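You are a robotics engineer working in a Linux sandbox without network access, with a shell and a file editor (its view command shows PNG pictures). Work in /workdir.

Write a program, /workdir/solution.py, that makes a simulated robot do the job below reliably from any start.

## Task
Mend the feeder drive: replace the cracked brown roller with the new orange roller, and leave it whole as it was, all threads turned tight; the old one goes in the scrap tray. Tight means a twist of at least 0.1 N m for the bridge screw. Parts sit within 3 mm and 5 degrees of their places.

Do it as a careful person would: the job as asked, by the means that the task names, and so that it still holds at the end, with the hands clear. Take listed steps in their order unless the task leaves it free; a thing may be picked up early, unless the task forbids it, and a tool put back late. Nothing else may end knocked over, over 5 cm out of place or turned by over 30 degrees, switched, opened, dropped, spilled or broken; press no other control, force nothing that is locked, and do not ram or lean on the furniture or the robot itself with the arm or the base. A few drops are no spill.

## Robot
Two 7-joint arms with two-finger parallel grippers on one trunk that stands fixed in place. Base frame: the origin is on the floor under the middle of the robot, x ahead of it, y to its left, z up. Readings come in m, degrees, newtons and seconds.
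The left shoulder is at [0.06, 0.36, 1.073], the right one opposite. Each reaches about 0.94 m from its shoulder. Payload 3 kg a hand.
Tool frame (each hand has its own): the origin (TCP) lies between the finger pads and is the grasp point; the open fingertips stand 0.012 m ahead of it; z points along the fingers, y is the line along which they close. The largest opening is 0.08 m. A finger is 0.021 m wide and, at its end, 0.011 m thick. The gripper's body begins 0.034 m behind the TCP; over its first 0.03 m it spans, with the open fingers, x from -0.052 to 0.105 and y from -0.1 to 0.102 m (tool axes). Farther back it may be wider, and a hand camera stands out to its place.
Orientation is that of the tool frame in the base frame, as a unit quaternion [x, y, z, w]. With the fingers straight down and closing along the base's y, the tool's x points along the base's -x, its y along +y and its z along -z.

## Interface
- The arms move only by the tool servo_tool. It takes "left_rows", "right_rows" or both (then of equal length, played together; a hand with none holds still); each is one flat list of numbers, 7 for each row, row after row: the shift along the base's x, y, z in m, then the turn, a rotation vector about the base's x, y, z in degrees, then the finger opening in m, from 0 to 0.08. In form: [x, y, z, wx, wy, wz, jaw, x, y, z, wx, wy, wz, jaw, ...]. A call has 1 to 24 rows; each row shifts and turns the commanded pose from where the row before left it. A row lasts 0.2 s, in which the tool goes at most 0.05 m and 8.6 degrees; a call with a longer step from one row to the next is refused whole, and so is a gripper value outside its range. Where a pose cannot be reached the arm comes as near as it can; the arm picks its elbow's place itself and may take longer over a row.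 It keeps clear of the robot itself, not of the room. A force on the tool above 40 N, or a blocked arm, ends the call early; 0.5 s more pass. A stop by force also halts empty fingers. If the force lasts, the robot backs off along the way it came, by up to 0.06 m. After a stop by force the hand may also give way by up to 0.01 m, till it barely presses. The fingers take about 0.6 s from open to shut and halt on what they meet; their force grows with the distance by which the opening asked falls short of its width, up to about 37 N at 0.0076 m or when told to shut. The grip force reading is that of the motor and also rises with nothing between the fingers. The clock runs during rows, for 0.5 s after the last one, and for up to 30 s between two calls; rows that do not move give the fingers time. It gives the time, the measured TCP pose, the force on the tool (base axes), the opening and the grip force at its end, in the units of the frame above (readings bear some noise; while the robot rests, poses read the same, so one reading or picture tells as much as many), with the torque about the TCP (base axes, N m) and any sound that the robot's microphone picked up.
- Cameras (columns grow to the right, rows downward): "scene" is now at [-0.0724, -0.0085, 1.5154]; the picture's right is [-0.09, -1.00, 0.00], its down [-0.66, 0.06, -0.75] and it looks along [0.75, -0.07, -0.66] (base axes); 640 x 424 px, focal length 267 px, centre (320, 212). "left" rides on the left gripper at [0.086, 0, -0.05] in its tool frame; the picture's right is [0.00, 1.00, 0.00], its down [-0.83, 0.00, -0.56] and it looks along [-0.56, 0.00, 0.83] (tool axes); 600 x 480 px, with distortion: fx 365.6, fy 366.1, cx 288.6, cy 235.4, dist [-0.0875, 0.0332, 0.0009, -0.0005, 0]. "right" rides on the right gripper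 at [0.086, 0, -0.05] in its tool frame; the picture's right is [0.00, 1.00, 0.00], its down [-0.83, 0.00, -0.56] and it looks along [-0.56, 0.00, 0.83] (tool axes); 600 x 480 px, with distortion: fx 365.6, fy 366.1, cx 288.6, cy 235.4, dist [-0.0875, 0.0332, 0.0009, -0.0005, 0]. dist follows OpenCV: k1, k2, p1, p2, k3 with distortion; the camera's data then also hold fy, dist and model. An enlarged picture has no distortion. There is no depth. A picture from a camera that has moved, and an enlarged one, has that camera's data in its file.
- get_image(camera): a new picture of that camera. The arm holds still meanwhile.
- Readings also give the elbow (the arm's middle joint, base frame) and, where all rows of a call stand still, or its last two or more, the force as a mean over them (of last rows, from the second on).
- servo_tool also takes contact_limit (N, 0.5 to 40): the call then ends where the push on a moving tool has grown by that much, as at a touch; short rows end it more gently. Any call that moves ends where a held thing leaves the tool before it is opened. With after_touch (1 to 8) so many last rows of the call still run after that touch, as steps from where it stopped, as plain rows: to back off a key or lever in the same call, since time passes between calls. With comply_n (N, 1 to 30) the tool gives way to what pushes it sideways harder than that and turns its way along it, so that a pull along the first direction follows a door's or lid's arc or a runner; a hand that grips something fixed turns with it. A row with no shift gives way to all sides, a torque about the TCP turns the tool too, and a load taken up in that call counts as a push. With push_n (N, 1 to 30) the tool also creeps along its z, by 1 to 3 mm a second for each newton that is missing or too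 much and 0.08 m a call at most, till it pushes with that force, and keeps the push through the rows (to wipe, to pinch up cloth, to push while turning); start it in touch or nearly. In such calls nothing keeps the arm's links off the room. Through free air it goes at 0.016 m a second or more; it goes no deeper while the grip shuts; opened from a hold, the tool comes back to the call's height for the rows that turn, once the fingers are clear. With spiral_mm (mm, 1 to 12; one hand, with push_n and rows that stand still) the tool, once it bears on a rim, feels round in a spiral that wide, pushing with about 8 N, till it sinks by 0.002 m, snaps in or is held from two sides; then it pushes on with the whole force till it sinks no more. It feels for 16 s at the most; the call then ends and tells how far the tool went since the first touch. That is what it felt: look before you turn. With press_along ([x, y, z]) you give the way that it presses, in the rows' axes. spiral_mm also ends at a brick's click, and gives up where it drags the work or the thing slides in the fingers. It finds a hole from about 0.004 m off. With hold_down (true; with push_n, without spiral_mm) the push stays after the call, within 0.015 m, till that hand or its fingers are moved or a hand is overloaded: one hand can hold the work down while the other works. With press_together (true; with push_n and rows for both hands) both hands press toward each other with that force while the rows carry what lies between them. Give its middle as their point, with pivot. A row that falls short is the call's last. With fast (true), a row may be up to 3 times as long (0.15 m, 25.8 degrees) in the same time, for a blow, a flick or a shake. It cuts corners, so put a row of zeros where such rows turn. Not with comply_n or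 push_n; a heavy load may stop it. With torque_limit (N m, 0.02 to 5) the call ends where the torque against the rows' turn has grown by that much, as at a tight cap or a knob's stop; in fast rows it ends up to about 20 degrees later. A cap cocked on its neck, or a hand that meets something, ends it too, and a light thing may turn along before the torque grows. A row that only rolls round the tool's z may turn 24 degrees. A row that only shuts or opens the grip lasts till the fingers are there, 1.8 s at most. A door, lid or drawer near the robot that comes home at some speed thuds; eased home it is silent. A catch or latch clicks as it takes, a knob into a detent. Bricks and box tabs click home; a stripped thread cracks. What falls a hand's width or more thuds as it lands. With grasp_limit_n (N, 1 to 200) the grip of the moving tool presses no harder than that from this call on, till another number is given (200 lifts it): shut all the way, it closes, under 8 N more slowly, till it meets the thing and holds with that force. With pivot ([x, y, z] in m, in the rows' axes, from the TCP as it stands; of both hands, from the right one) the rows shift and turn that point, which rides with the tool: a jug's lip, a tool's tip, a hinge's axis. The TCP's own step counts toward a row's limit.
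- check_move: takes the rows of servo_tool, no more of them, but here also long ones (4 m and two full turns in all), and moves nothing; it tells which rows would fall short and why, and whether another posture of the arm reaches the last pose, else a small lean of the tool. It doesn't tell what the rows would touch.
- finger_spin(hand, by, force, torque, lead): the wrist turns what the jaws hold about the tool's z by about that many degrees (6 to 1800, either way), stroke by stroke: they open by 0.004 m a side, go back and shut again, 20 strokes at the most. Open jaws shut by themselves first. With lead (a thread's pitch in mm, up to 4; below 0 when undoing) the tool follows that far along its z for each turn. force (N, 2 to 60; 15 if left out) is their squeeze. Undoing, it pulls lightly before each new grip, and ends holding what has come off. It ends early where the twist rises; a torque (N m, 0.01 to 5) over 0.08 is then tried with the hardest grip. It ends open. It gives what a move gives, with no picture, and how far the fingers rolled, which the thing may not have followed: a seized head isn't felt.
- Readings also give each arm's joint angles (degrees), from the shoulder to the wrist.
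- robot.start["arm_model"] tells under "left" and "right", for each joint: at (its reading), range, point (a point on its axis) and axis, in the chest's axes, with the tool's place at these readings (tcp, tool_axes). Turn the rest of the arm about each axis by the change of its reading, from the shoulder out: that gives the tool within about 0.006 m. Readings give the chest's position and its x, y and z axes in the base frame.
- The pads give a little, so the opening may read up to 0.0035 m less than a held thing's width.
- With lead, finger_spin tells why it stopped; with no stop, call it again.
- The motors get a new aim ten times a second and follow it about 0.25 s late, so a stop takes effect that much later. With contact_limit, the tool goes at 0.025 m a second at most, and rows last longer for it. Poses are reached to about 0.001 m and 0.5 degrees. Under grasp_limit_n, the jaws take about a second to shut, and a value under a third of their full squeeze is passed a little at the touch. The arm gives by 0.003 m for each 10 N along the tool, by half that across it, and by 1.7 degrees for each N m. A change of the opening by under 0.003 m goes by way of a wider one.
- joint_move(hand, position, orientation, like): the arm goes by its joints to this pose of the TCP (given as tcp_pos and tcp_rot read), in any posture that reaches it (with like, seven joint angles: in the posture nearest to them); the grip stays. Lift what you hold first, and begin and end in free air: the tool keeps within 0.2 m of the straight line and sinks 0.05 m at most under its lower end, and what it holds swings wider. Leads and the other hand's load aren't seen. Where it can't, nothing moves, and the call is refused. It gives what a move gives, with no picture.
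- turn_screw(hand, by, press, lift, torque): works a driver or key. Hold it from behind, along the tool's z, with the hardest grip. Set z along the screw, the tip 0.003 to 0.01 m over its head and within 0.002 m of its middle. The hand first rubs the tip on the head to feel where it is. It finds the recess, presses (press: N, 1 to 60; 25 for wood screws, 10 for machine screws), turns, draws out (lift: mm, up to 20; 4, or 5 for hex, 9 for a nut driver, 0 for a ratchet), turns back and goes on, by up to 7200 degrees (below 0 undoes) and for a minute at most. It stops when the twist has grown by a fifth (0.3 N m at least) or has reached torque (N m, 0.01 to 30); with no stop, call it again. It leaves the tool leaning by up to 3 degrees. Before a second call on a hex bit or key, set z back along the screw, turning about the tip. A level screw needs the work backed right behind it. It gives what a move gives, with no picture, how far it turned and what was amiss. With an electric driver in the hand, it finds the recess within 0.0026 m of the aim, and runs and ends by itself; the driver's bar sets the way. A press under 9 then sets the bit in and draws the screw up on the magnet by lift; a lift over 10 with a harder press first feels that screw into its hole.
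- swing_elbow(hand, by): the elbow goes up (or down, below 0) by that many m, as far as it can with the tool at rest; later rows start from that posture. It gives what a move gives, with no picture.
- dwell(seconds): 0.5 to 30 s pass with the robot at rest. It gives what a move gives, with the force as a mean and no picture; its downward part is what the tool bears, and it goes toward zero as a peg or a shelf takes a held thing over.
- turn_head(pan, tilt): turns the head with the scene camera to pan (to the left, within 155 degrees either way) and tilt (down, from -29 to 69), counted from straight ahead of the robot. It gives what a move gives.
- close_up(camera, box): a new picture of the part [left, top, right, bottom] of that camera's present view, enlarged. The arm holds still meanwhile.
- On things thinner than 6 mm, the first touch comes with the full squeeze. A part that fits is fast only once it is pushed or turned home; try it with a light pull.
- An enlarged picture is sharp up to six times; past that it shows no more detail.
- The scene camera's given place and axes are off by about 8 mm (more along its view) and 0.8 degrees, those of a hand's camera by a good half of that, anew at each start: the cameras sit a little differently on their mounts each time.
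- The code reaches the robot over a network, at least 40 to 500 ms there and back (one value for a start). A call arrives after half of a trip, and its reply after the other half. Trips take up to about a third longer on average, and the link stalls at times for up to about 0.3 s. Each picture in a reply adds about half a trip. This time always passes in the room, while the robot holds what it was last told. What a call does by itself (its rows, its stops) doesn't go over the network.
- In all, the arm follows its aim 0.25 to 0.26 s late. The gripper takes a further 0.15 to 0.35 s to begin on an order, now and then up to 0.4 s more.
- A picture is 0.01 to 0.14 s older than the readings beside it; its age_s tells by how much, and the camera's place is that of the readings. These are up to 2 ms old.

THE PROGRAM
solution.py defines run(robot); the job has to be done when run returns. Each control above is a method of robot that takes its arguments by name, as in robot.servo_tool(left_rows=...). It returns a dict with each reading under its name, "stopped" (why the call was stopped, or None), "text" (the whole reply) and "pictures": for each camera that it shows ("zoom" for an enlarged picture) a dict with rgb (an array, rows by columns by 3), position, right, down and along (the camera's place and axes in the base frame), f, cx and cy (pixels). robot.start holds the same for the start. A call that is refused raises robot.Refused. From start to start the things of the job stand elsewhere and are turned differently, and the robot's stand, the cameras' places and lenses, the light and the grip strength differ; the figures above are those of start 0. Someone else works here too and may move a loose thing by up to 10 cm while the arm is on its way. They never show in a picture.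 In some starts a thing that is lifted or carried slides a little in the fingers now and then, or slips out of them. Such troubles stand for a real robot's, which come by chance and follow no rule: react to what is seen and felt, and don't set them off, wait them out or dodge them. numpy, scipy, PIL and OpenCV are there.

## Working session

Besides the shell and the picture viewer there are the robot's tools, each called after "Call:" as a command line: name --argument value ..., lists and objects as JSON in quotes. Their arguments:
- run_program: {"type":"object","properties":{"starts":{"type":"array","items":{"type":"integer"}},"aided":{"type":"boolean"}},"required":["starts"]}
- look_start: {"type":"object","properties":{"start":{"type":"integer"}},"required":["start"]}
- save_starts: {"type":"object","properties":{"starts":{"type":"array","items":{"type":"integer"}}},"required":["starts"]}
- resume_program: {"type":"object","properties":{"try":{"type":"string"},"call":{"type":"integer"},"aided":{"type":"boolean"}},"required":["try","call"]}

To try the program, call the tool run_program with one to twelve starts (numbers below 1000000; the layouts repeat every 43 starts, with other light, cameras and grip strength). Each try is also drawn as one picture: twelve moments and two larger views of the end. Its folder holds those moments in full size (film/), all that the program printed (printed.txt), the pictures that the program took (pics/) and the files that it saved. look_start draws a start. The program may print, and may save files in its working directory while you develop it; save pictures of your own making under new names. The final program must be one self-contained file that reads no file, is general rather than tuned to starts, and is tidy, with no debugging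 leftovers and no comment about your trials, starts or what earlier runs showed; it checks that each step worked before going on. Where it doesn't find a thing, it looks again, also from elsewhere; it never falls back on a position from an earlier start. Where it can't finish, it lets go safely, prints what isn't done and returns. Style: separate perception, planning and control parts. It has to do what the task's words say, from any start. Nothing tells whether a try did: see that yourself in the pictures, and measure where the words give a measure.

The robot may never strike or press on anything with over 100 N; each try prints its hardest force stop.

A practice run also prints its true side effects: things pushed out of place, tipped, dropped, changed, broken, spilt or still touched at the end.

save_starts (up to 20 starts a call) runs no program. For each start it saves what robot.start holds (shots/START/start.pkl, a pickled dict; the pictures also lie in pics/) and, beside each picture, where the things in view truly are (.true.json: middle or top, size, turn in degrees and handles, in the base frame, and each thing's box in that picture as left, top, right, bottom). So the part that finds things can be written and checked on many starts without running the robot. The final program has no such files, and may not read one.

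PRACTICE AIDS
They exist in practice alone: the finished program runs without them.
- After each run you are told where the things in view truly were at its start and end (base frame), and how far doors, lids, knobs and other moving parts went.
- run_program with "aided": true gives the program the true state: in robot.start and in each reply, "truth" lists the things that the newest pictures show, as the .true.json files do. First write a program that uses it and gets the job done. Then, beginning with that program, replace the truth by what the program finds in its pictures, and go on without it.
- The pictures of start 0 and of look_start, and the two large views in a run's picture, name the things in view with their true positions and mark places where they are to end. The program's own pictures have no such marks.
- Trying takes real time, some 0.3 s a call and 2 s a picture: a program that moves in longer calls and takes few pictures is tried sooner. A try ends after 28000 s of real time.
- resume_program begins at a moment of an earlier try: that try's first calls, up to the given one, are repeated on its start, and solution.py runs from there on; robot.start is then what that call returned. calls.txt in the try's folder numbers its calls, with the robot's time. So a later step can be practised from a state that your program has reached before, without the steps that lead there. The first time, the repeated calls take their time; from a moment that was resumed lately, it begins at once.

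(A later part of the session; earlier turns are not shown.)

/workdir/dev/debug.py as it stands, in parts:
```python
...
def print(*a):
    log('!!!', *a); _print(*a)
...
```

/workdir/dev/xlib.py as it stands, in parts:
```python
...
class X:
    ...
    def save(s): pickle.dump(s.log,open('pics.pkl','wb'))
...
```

Call:
run_program --starts '[124,127,130,133,136,139,142,145]' --aided false

```text
start 124: the program ran to its end; ended at 984 s after 445 calls; force stops 0; side effects: none; picture: runs/081_start124/film.png
truly, at the start (base frame, m): feeder drive base middle [0.741, -0.086, 0.767], turned -103.0 degrees; tape sprocket middle [0.746, -0.064, 0.772], turned -103.0 degrees; new orange roller middle [0.678, -0.372, 0.749], turned 84.0 degrees; brass spacer middle [0.736, -0.108, 0.781], turned -103.0 degrees; steel bridge middle [0.741, -0.086, 0.797], turned -103.0 degrees; bridge screw middle [0.757, -0.018, 0.789], turned -103.0 degrees; bridge screw middle [0.725, -0.155, 0.789], turned -103.0 degrees; cracked brown roller middle [0.736, -0.108, 0.768], turned -103.0 degrees; scrap top [0.85, 0.2, 0.744], turned -90.0 degrees; scrap tray middle [0.85, 0.2, 0.755], turned -90.0 degrees; cross screwdriver middle [0.832, -0.356, 0.846], turned -107.0 degrees
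truly, at the end (base frame, m): feeder drive base middle [0.737, -0.088, 0.767], turned -104.0 degrees; tape sprocket middle [0.742, -0.066, 0.772], turned -104.0 degrees; new orange roller middle [0.732, -0.11, 0.768], turned 118.0 degrees; brass spacer middle [0.732, -0.109, 0.781], turned -78.0 degrees; steel bridge middle [0.737, -0.087, 0.797], turned -105.0 degrees; bridge screw middle [0.754, -0.02, 0.789], turned -32.0 degrees; bridge screw middle [0.72, -0.156, 0.789], turned -122.0 degrees; cracked brown roller middle [0.856, 0.198, 0.753], turned 165.0 degrees; scrap top [0.851, 0.2, 0.744], turned -90.0 degrees
Trying to take out the second screw: the right hand was stopped on its way
The feeder drive is mended.

start 127: the program ran to its end; ended at 908 s after 415 calls; force stops 1, the hardest at 40 N; side effects: none; picture: runs/081_start127/film.png
truly, at the start (base frame, m): feeder drive base middle [0.712, -0.1, 0.767], turned -74.0 degrees; tape sprocket middle [0.706, -0.078, 0.772], turned -74.0 degrees; new orange roller middle [0.575, -0.055, 0.749], turned -16.0 degrees; brass spacer middle [0.718, -0.121, 0.781], turned -74.0 degrees; steel bridge middle [0.712, -0.1, 0.797], turned -74.0 degrees; bridge screw middle [0.693, -0.032, 0.789], turned -74.0 degrees; bridge screw middle [0.731, -0.167, 0.789], turned -74.0 degrees; cracked brown roller middle [0.718, -0.121, 0.768], turned -74.0 degrees; scrap top [0.8, 0.25, 0.744], turned -90.0 degrees; cross screwdriver middle [0.782, -0.306, 0.846], turned -107.0 degrees; scrap tray middle [0.8, 0.25, 0.755], turned -90.0 degrees
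truly, at the end (base frame, m): feeder drive base middle [0.715, -0.104, 0.767], turned -76.0 degrees; tape sprocket middle [0.709, -0.082, 0.772], turned -76.0 degrees; new orange roller middle [0.721, -0.126, 0.768], turned 47.0 degrees; brass spacer middle [0.72, -0.126, 0.781], turned -107.0 degrees; steel bridge middle [0.716, -0.103, 0.797], turned -76.0 degrees; bridge screw middle [0.698, -0.036, 0.789], turned -113.0 degrees; bridge screw middle [0.732, -0.172, 0.789], turned -102.0 degrees; cracked brown roller middle [0.803, 0.248, 0.753], turned -16.0 degrees; scrap top [0.8, 0.25, 0.744], turned -90.0 degrees; cross screwdriver middle [0.782, -0.303, 0.846], turned -110.0 degrees
The feeder drive is mended.

start 130: the program ran to its end; ended at 887 s after 455 calls; force stops 2, the hardest at 40 N; side effects: none; picture: runs/081_start130/film.png
truly, at the start (base frame, m): feeder drive base middle [0.73, -0.023, 0.767], turned -139.0 degrees; tape sprocket middle [0.747, -0.008, 0.772], turned -139.0 degrees; new orange roller middle [0.701, -0.25, 0.749], turned -16.0 degrees; brass spacer middle [0.713, -0.038, 0.781], turned -139.0 degrees; steel bridge middle [0.73, -0.023, 0.797], turned -139.0 degrees; bridge screw middle [0.782, 0.023, 0.789], turned -139.0 degrees; bridge screw middle [0.677, -0.069, 0.789], turned -139.0 degrees; cracked brown roller middle [0.713, -0.038, 0.768], turned -139.0 degrees; scrap top [0.85, 0.3, 0.744], turned -90.0 degrees; cross screwdriver middle [0.832, -0.256, 0.846], turned -107.0 degrees; scrap tray middle [0.85, 0.3, 0.755], turned -90.0 degrees
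truly, at the end (base frame, m): feeder drive base middle [0.73, -0.026, 0.767], turned -138.0 degrees; tape sprocket middle [0.747, -0.01, 0.772], turned -138.0 degrees; new orange roller middle [0.713, -0.041, 0.768], turned 16.0 degrees; steel bridge middle [0.73, -0.026, 0.797], turned -139.0 degrees; bridge screw middle [0.783, 0.021, 0.789], turned 97.0 degrees; bridge screw middle [0.678, -0.072, 0.789], turned -8.0 degrees; cracked brown roller middle [0.855, 0.297, 0.753], turned 161.0 degrees; scrap top [0.85, 0.3, 0.744], turned -90.0 degrees
Trying to take out the first screw: the right hand was stopped on its way
The feeder drive is mended.

start 133: the program ran to its end; ended at 1092 s after 578 calls; force stops 1, the hardest at 40 N; side effects: none; picture: runs/081_start133/film.png
truly, at the start (base frame, m): feeder drive base middle [0.665, -0.046, 0.767], turned -86.0 degrees; tape sprocket middle [0.664, -0.023, 0.772], turned -86.0 degrees; new orange roller middle [0.674, -0.397, 0.749], turned 113.0 degrees; brass spacer middle [0.667, -0.068, 0.781], turned -86.0 degrees; steel bridge middle [0.665, -0.046, 0.797], turned -86.0 degrees; bridge screw middle [0.66, 0.024, 0.789], turned -86.0 degrees; bridge screw middle [0.671, -0.116, 0.789], turned -86.0 degrees; cracked brown roller middle [0.667, -0.068, 0.768], turned -86.0 degrees; scrap top [0.8, 0.15, 0.744], turned -90.0 degrees; scrap tray middle [0.8, 0.15, 0.755], turned -90.0 degrees; cross screwdriver middle [0.782, -0.405, 0.846], turned -107.0 degrees
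truly, at the end (base frame, m): feeder drive base middle [0.665, -0.048, 0.767], turned -86.0 degrees; tape sprocket middle [0.664, -0.026, 0.772], turned -86.0 degrees; new orange roller middle [0.667, -0.071, 0.768], turned 168.0 degrees; brass spacer middle [0.667, -0.071, 0.781], turned -62.0 degrees; steel bridge middle [0.666, -0.049, 0.797], turned -86.0 degrees; bridge screw middle [0.671, -0.118, 0.789], turned 0.0 degrees; cracked brown roller middle [0.803, 0.15, 0.753], turned -163.0 degrees; scrap top [0.8, 0.15, 0.744], turned -90.0 degrees; cross screwdriver middle [0.782, -0.409, 0.846], turned -154.0 degrees
The feeder drive is mended.

start 136: the program ran to its end; ended at 853 s after 472 calls; force stops 0; side effects: none; picture: runs/081_start136/film.png
truly, at the start (base frame, m): feeder drive base middle [0.677, -0.025, 0.767], turned -68.0 degrees; tape sprocket middle [0.668, -0.005, 0.772], turned -68.0 degrees; new orange roller middle [0.685, -0.27, 0.749], turned -131.0 degrees; brass spacer middle [0.685, -0.046, 0.781], turned -68.0 degrees; steel bridge middle [0.677, -0.025, 0.797], turned -68.0 degrees; bridge screw middle [0.651, 0.04, 0.789], turned -68.0 degrees; bridge screw middle [0.703, -0.09, 0.789], turned -68.0 degrees; cracked brown roller middle [0.685, -0.046, 0.768], turned -68.0 degrees; scrap top [0.8, 0.25, 0.744], turned -90.0 degrees; cross screwdriver middle [0.782, -0.305, 0.846], turned -107.0 degrees; scrap tray middle [0.8, 0.25, 0.755], turned -90.0 degrees
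truly, at the end (base frame, m): feeder drive base middle [0.677, -0.025, 0.767], turned -70.0 degrees; tape sprocket middle [0.669, -0.004, 0.772], turned -70.0 degrees; new orange roller middle [0.685, -0.046, 0.768], turned -47.0 degrees; brass spacer middle [0.685, -0.046, 0.781], turned -79.0 degrees; steel bridge middle [0.676, -0.024, 0.797], turned -70.0 degrees; bridge screw middle [0.702, -0.09, 0.789], turned 28.0 degrees; cracked brown roller middle [0.802, 0.249, 0.753], turned -114.0 degrees; scrap top [0.801, 0.249, 0.744], turned -90.0 degrees; cross screwdriver middle [0.782, -0.304, 0.846], turned -120.0 degrees
Trying to put in the first screw: the fingers missed the screw
The feeder drive is mended.

start 139: the program ran to its end; ended at 929 s after 480 calls; force stops 1, the hardest at 40 N; side effects: none; picture: runs/081_start139/film.png
truly, at the start (base frame, m): feeder drive base middle [0.743, -0.002, 0.767], turned -93.0 degrees; tape sprocket middle [0.745, 0.02, 0.772], turned -93.0 degrees; new orange roller middle [0.667, -0.179, 0.749], turned 127.0 degrees; brass spacer middle [0.742, -0.025, 0.781], turned -93.0 degrees; steel bridge middle [0.743, -0.002, 0.797], turned -93.0 degrees; bridge screw middle [0.747, 0.068, 0.789], turned -93.0 degrees; bridge screw middle [0.74, -0.072, 0.789], turned -93.0 degrees; cracked brown roller middle [0.742, -0.025, 0.768], turned -93.0 degrees; scrap top [0.85, 0.3, 0.744], turned -90.0 degrees; scrap tray middle [0.85, 0.3, 0.755], turned -90.0 degrees; cross screwdriver middle [0.832, -0.256, 0.846], turned -107.0 degrees
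truly, at the end (base frame, m): feeder drive base middle [0.741, -0.006, 0.767], turned -94.0 degrees; tape sprocket middle [0.743, 0.016, 0.772], turned -94.0 degrees; new orange roller middle [0.74, -0.028, 0.768], turned 83.0 degrees; brass spacer middle [0.74, -0.028, 0.781], turned -101.0 degrees; steel bridge middle [0.742, -0.005, 0.797], turned -95.0 degrees; bridge screw middle [0.737, -0.076, 0.789], turned -96.0 degrees; cracked brown roller middle [0.852, 0.3, 0.753], turned -60.0 degrees; scrap top [0.851, 0.3, 0.744], turned -90.0 degrees
The feeder drive is mended.

start 142: the program ran to its end; ended at 909 s after 442 calls; force stops 0; side effects: none; picture: runs/081_start142/film.png
truly, at the start (base frame, m): feeder drive base middle [0.7, -0.016, 0.767], turned -73.0 degrees; tape sprocket middle [0.693, 0.005, 0.772], turned -73.0 degrees; new orange roller middle [0.673, -0.286, 0.749], turned -115.0 degrees; brass spacer middle [0.706, -0.038, 0.781], turned -73.0 degrees; steel bridge middle [0.7, -0.016, 0.797], turned -73.0 degrees; bridge screw middle [0.68, 0.051, 0.789], turned -73.0 degrees; bridge screw middle [0.72, -0.084, 0.789], turned -73.0 degrees; cracked brown roller middle [0.706, -0.038, 0.768], turned -73.0 degrees; scrap top [0.8, 0.25, 0.744], turned -90.0 degrees; cross screwdriver middle [0.782, -0.306, 0.846], turned -107.0 degrees; scrap tray middle [0.8, 0.25, 0.755], turned -90.0 degrees
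truly, at the end (base frame, m): feeder drive base middle [0.7, -0.017, 0.767], turned -74.0 degrees; tape sprocket middle [0.694, 0.005, 0.772], turned -75.0 degrees; new orange roller middle [0.706, -0.038, 0.768], turned -49.0 degrees; brass spacer middle [0.706, -0.038, 0.781], turned -74.0 degrees; steel bridge middle [0.701, -0.017, 0.797], turned -74.0 degrees; bridge screw middle [0.719, -0.084, 0.789], turned -105.0 degrees; cracked brown roller middle [0.804, 0.25, 0.753], turned -104.0 degrees; scrap top [0.801, 0.25, 0.744], turned -90.0 degrees; cross screwdriver middle [0.778, -0.302, 0.846], turned -84.0 degrees
Trying to take out the second screw: the right hand was stopped on its way
The feeder drive is mended.

start 145: the program ran to its end; ended at 968 s after 479 calls; force stops 0; side effects: none; picture: runs/081_start145/film.png
truly, at the start (base frame, m): feeder drive base middle [0.715, 0.024, 0.767], turned -115.0 degrees; tape sprocket middle [0.725, 0.044, 0.772], turned -115.0 degrees; new orange roller middle [0.795, -0.226, 0.749], turned 124.0 degrees; brass spacer middle [0.706, 0.004, 0.781], turned -115.0 degrees; steel bridge middle [0.715, 0.024, 0.797], turned -115.0 degrees; bridge screw middle [0.745, 0.087, 0.789], turned -115.0 degrees; bridge screw middle [0.685, -0.039, 0.789], turned -115.0 degrees; cracked brown roller middle [0.706, 0.004, 0.768], turned -115.0 degrees; scrap top [0.85, 0.25, 0.744], turned -90.0 degrees; cross screwdriver middle [0.832, -0.305, 0.846], turned -107.0 degrees
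truly, at the end (base frame, m): feeder drive base middle [0.715, 0.022, 0.767], turned -115.0 degrees; tape sprocket middle [0.724, 0.043, 0.772], turned -115.0 degrees; new orange roller middle [0.705, 0.001, 0.768], turned -122.0 degrees; steel bridge middle [0.714, 0.022, 0.797], turned -115.0 degrees; bridge screw middle [0.685, -0.041, 0.789], turned -97.0 degrees; cracked brown roller middle [0.857, 0.248, 0.753], turned -176.0 degrees; scrap top [0.85, 0.25, 0.744], turned -90.0 degrees
The feeder drive is mended.
```

```bash
cd /workdir && sed -n '/def tighten/,/^    def [a-su-z]/p' src/6_job.py | head -90; tail -60 src/6_job.py; for s in 080_start100 081_start145; do ls runs/$s/pics | grep png | tail -12 | tr '\n' ' '; echo; done
```

```text
    def tighten_screws(self):
        for screw in SCREWS:
            if screw not in self.stack:
                self.return_driver()
                self.put_in(screw)
            for _ in range(5):
                if screw not in self.tight:
                    self.tighten(screw)
            if screw not in self.tight:
                self.stack.remove(screw)
                raise Setback("a screw doesn't get tight")

    def tighten(self, screw):
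        """One stroke: the tip drops into the recess as it turns, and goes on in small steps till the twist is there."""
        hand, u, pressing = self.right, screw.seat[0, 3], {"push_n": 10, "hold_down": True}
        tip = self.ready_driver()
        self.sight_drive(hand, axis_upright(tip, (u, 0, 0.075), 110))
        hand.move(axis_upright(tip, apply(self.drive, (u, 0, HEAD_TOP + 0.008)), 130))
        hand.trim(raised(hand.aim, -0.005))
        hand.play([hand.row()] * 6, **pressing)
        hand.play(hand.rows_to_roll(-110, step=8), torque_limit=0.2, **pressing)
        for _ in range(10):
            hand.play(hand.rows_to_roll(-6) + [hand.row()] * 3, **pressing)
            if hand.reading("moment")[2] > TWIST:
                self.tight.add(screw)
                break
        hand.play(hand.rows_to_roll(3) + [hand.row()] * 2, **pressing)
        if hand.feel(raised(hand.aim, 0.015), 16, 0.005):
            raise Setback("the screwdriver sticks in the screw")

    def holster_driver(self, bottom):
        hand.play([hand.row()] * 6, **pressing)
        hand.play(hand.rows_to_roll(-110, step=8), torque_limit=0.2, **pressing)
        for _ in range(10):
            hand.play(hand.rows_to_roll(-6) + [hand.row()] * 3, **pressing)
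            if hand.reading("moment")[2] > TWIST:
                self.tight.add(screw)
                break
        hand.play(hand.rows_to_roll(3) + [hand.row()] * 2, **pressing)
        if hand.feel(raised(hand.aim, 0.015), 16, 0.005):
            raise Setback("the screwdriver sticks in the screw")

    def holster_driver(self, bottom):
        """Lowers the held screwdriver into its holder, toward a pose of the hand. Tells whether it went in."""
        hand = self.right
        for tool in tries(bottom, (0.0025, 0.0025), 0.003, 20):
            hand.move(at_height(tool, hand.aim[2, 3]))
            over = hand.aim
            hand.feel(tool, 7, comply_n=2)
            if hand.aim[2, 3] - tool[2, 3] < 0.02:
                hand.release(0.06)
                self.places[DRIVER] = self.places.pop(HOLDER)
                hand.move(hand.aim @ pose((0, 0, -0.06)), rest=0)
                return True
            hand.feel(at_height(hand.aim, over[2, 3]), 15, comply_n=3)
        return False

    def retrieve_driver(self):
        """Takes the fallen screwdriver across its handle, and tips the hand to stand it in its holder."""
        hand, hole = self.right, self.places[HOLDER][:3, 3]
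        self.pick_up(hand, FALLEN)
        for _ in range(3):
            if hand.gap < 0.02 or apply(hand.held, FALLEN_TIP)[2] < 0 or not is_flat(hand.aim @ hand.held):
                self.lay_down(hand)
                self.pick_up(hand, FALLEN)
        tip = apply(hand.held, FALLEN_TIP)
        yaw = heading(hole - SHOULDERS["right"]) - 50 + 180 * (tip[0] < 0)  # aslant to the arm, as the wrist needs
        bottom = axis_upright(tip, hole + (0, 0, 0.02), yaw)
        aloft = within_reach("right", upright((*bottom[:2, 3], BENCH + 0.32), yaw))
        hand.travel(aloft)
        hand.move(raised(bottom, HOLDER_TOP))
        stands = self.holster_driver(bottom)
        hand.move(raised(hand.aim, 0.06))
        hand.move(aloft)
        if not stands:
            raise Setback("the screwdriver doesn't go into its holder")

    def return_driver(self):
        hand = self.right
        if hand.load is DRIVER:
            in_holder = axis_upright(self.measure_tip(), (0, 0, -0.002), self.holster_yaw)
            hand.travel(raised(self.places[HOLDER] @ in_holder, HOLDER_TOP + 0.025) @ pose((0, 0.035, 0)))
            self.note_holder(hand.look())
            bottom = self.places[HOLDER] @ in_holder
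            if not self.holster_driver(bottom):
                raise Setback("the screwdriver doesn't go into its holder")
        self.sight_driver()


def run(robot):
    Job(robot).run()
331_zoom.png 339_right.png 346_right.png 398_right.png 400_right.png 408_zoom.png 411_right.png 425_zoom.png 428_right.png 442_zoom.png 445_right.png 451_right.png 
397_right.png 405_right.png 462_right.png 471_zoom.png 474_right.png 489_zoom.png 492_right.png 505_zoom.png 509_right.png 515_right.png 517_right.png 528_right.png 
```

```bash
cd /workdir && python3 - <<'E'
import glob,os
from PIL import Image,ImageDraw
runs=sorted(glob.glob('runs/08[01]_start*'))
W=Image.new('RGB',(4*400,4*250))
for i,r in enumerate(runs):
    f=sorted(glob.glob(r+'/film/*.png'))[-1]
    im=Image.open(f).convert('RGB'); w,h=im.size
    im=im.crop((int(w*.28),int(h*.22),int(w*.72),int(h*.62))).resize((400,250),Image.LANCZOS)
    ImageDraw.Draw(im).text((3,3),r[-3:],fill=(255,255,0))
    W.paste(im,(i%4*400,i//4*250))
W.save('m_end.png')
E
```

```text
(no output)
```

View /workdir/m_end.png

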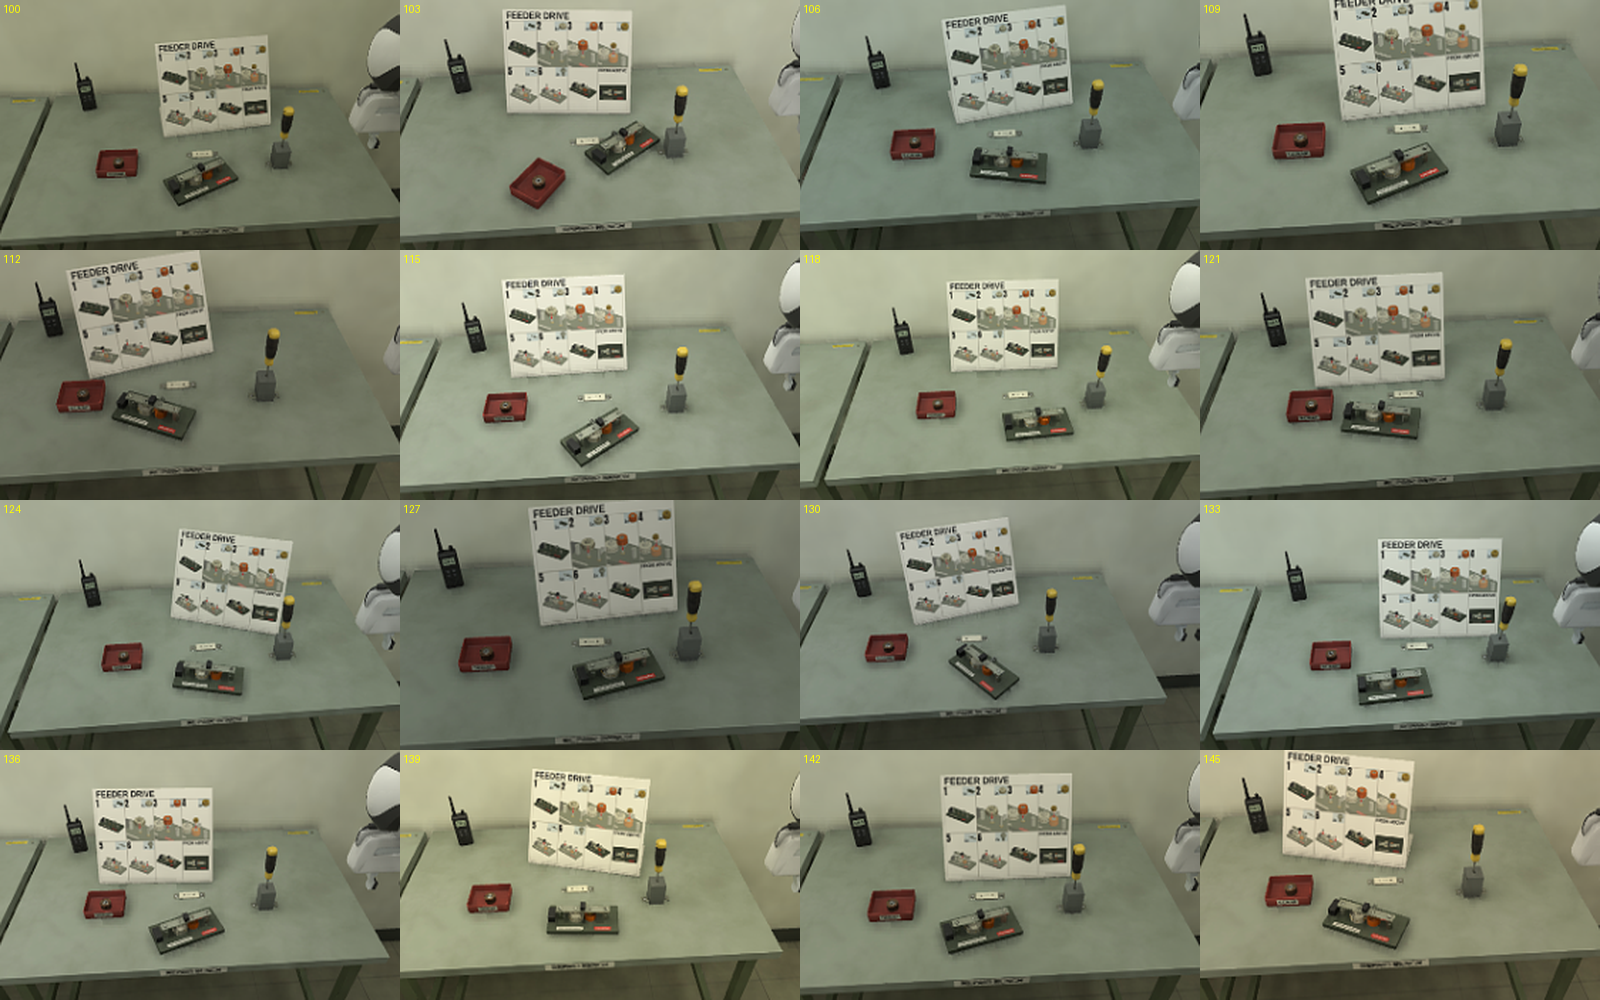

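```bash
cd /workdir && cat runs/080_start100/pics/428_right.json | head -30; python3 - <<'E'
import glob,os,json,numpy as np
from PIL import Image,ImageDraw
D={100:(.714,-.075),109:(.726,-.057),115:(.67,-.048),121:(.733,-.012),130:(.73,-.026),133:(.666,-.049),136:(.676,-.024),139:(.742,-.005),142:(.701,-.017),145:(.714,.022)}
W=Image.new('RGB',(4*400,3*320))
for i,(s,c) in enumerate(D.items()):
    r=glob.glob(f'runs/08[01]_start{s}')[0]
    best=None
    for f in sorted(glob.glob(r+'/pics/*_right.png'))[-7:]:
        j=json.load(open(f[:-3]+'json'))
        d=np.array([*c,.8])-j['position']; z=d@j['along']
        u=j['cx']+j['f']*(d@j['right'])/z; v=j['cy']+j['f']*(d@j['down'])/z
        if z>0 and 100<u<500 and 40<v<440 and np.linalg.norm(d)<.4: best=(f,u,v,z)
    if best is None: print(s,'none'); continue
    f,u,v,z=best; h=366*.1/z
    im=Image.open(f).convert('RGB').crop((int(u-h),int(v-.8*h),int(u+h),int(v+.8*h))).resize((400,320),Image.LANCZOS)
    ImageDraw.Draw(im).text((3,3),f'{s} {os.path.basename(f)}',fill=(255,255,0))
    W.paste(im,(i%4*400,i//4*320))
W.save('m_screws.png')
E
```

```text
{"position": [0.6213, -0.077, 1.0397], "right": [-0.7083, 0.7058, -0.0061], "down": [0.5639, 0.571, 0.5966], "along": [0.4246, 0.4191, -0.8025], "f": 365.6, "cx": 288.6, "cy": 235.4, "fy": 366.1, "dist": [-0.0875, 0.0332, 0.0009, -0.0005, 0], "model": "radial", "age_s": 0.03}
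```

View /workdir/m_screws.png

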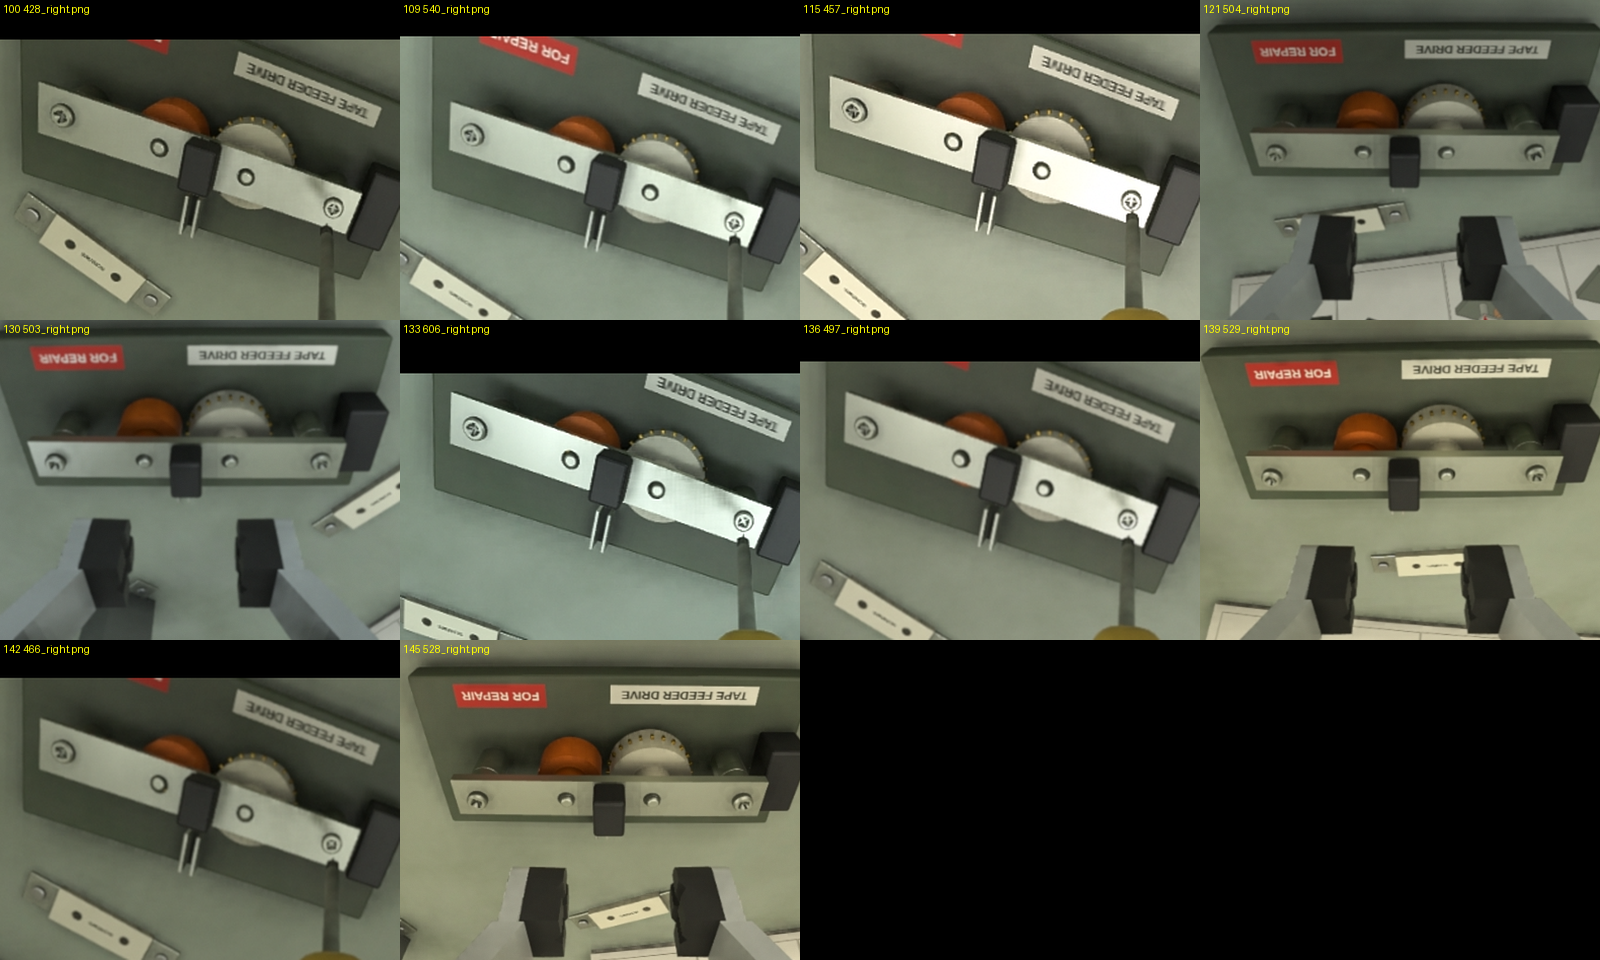

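```bash
cd /workdir && cmp solution.py runs/081_start145/solution.py && cmp solution.py runs/080_start100/solution.py && echo same; grep -n "^TWIST" solution.py; grep -n "^import\|^from" solution.py; python3 - <<'E'
import glob,os,json,numpy as np
from PIL import Image,ImageDraw
D={130:(.713,-.041),145:(.705,.001)}
W=Image.new('RGB',(8*200,4*200))
for k,(s,c) in enumerate(D.items()):
    r=glob.glob(f'runs/081_start{s}')[0]; L=[]
    for f in sorted(glob.glob(r+'/pics/*_right.png')):
        j=json.load(open(f[:-3]+'json'))
        d=np.array([*c,.78])-j['position']; z=d@j['along']
        u=j['cx']+j['f']*(d@j['right'])/z; v=j['cy']+j['f']*(d@j['down'])/z
        if z>0 and 40<u<560 and 30<v<450 and np.linalg.norm(d)<.3: L.append((f,u,v,z))
    for i,(f,u,v,z) in enumerate(L[-16:]):
        h=366*.035/z
        im=Image.open(f).convert('RGB').crop((int(u-h),int(v-h),int(u+h),int(v+h))).resize((200,200),Image.LANCZOS)
        ImageDraw.Draw(im).text((3,3),f'{s} {os.path.basename(f)}',fill=(255,255,0))
        W.paste(im,(i%8*200,(2*k+i//8)*200))
W.save('m_spacer.png')
E
```

```text
same
186:TWIST = 0.27  # N m that a screw is tightened to
6:from dataclasses import dataclass
7:from functools import cached_property
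8:from itertools import combinations, product
10:import cv2
11:import numpy as np
12:from numpy.linalg import inv, norm
13:from scipy.ndimage import distance_transform_edt, gaussian_filter1d, maximum_filter, maximum_filter1d
14:from scipy.spatial import ConvexHull
15:from scipy.spatial.distance import cdist
16:from scipy.spatial.transform import Rotation
```

View /workdir/m_spacer.png

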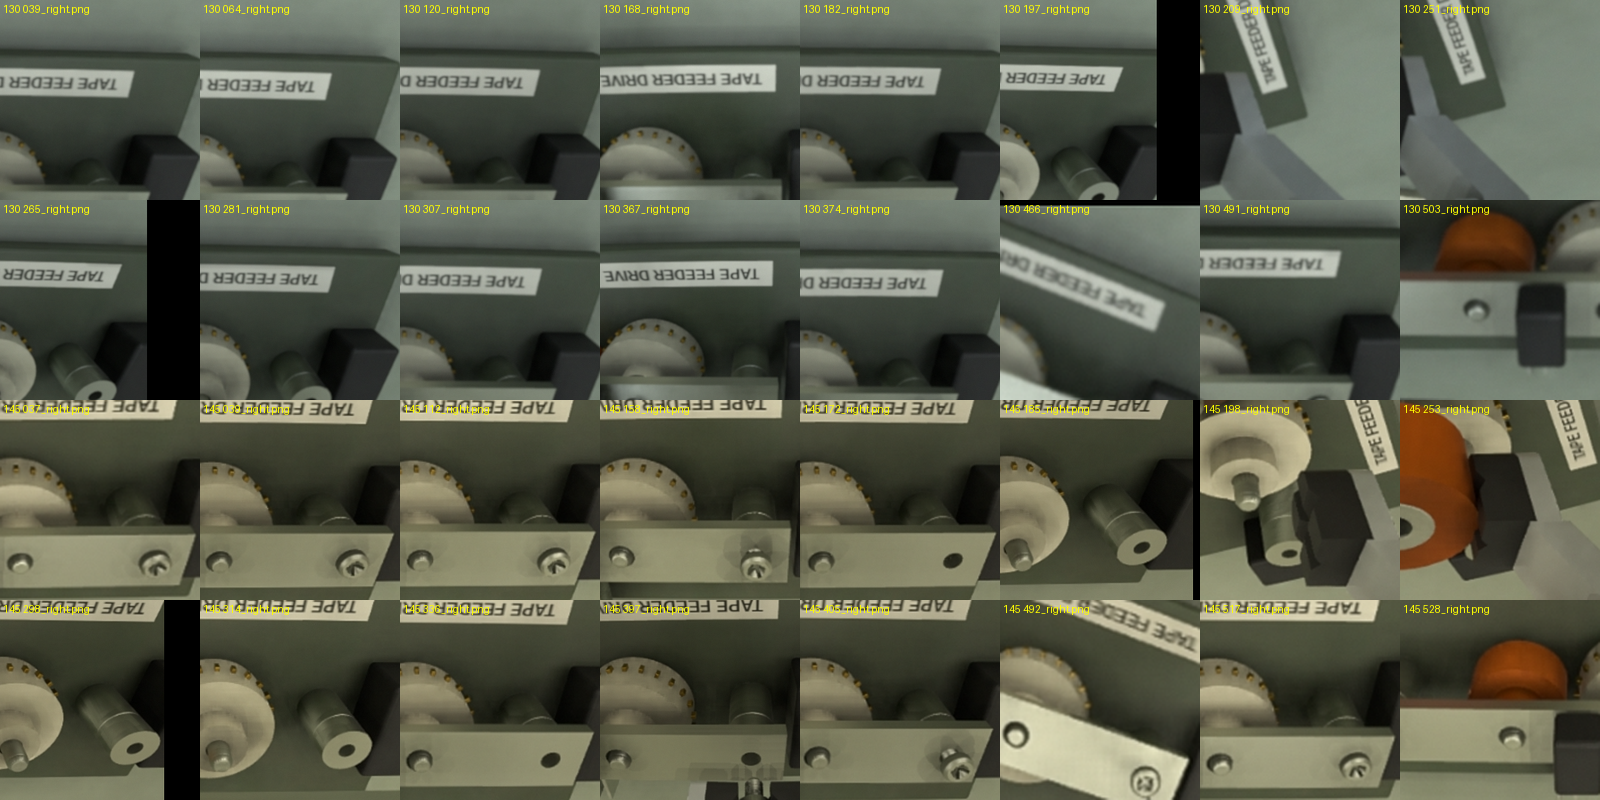

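```bash
cd /workdir && python3 - <<'E'
from PIL import Image
W=Image.new('RGB',(1200,480))
for i,f in enumerate(['runs/081_start130/pics/281_right.png','runs/081_start145/pics/314_right.png']):
    W.paste(Image.open(f).convert('RGB'),(600*i,0))
W.save('m_spacer2.png')
E
```

```text
(no output)
```

View /workdir/m_spacer2.png

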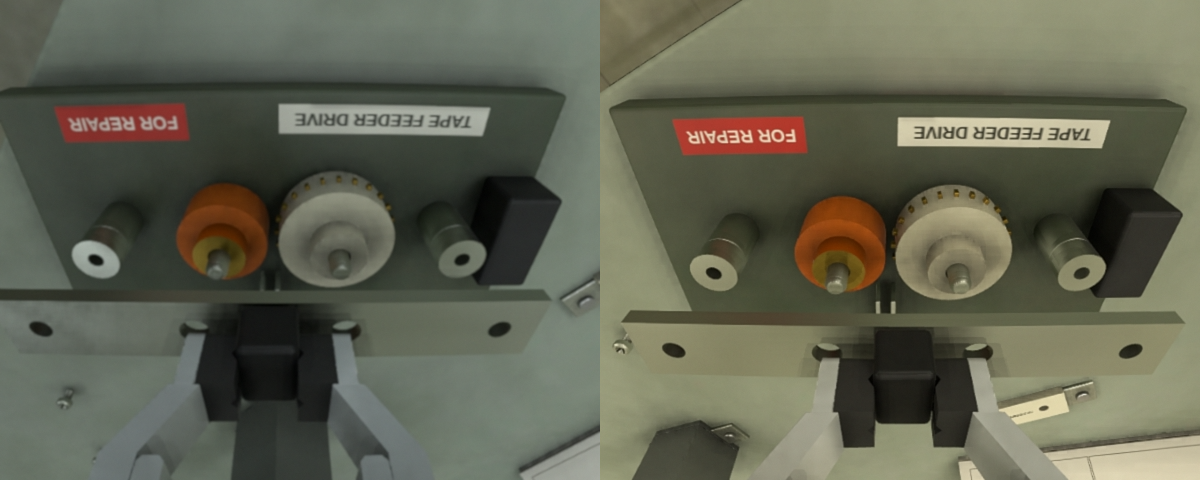

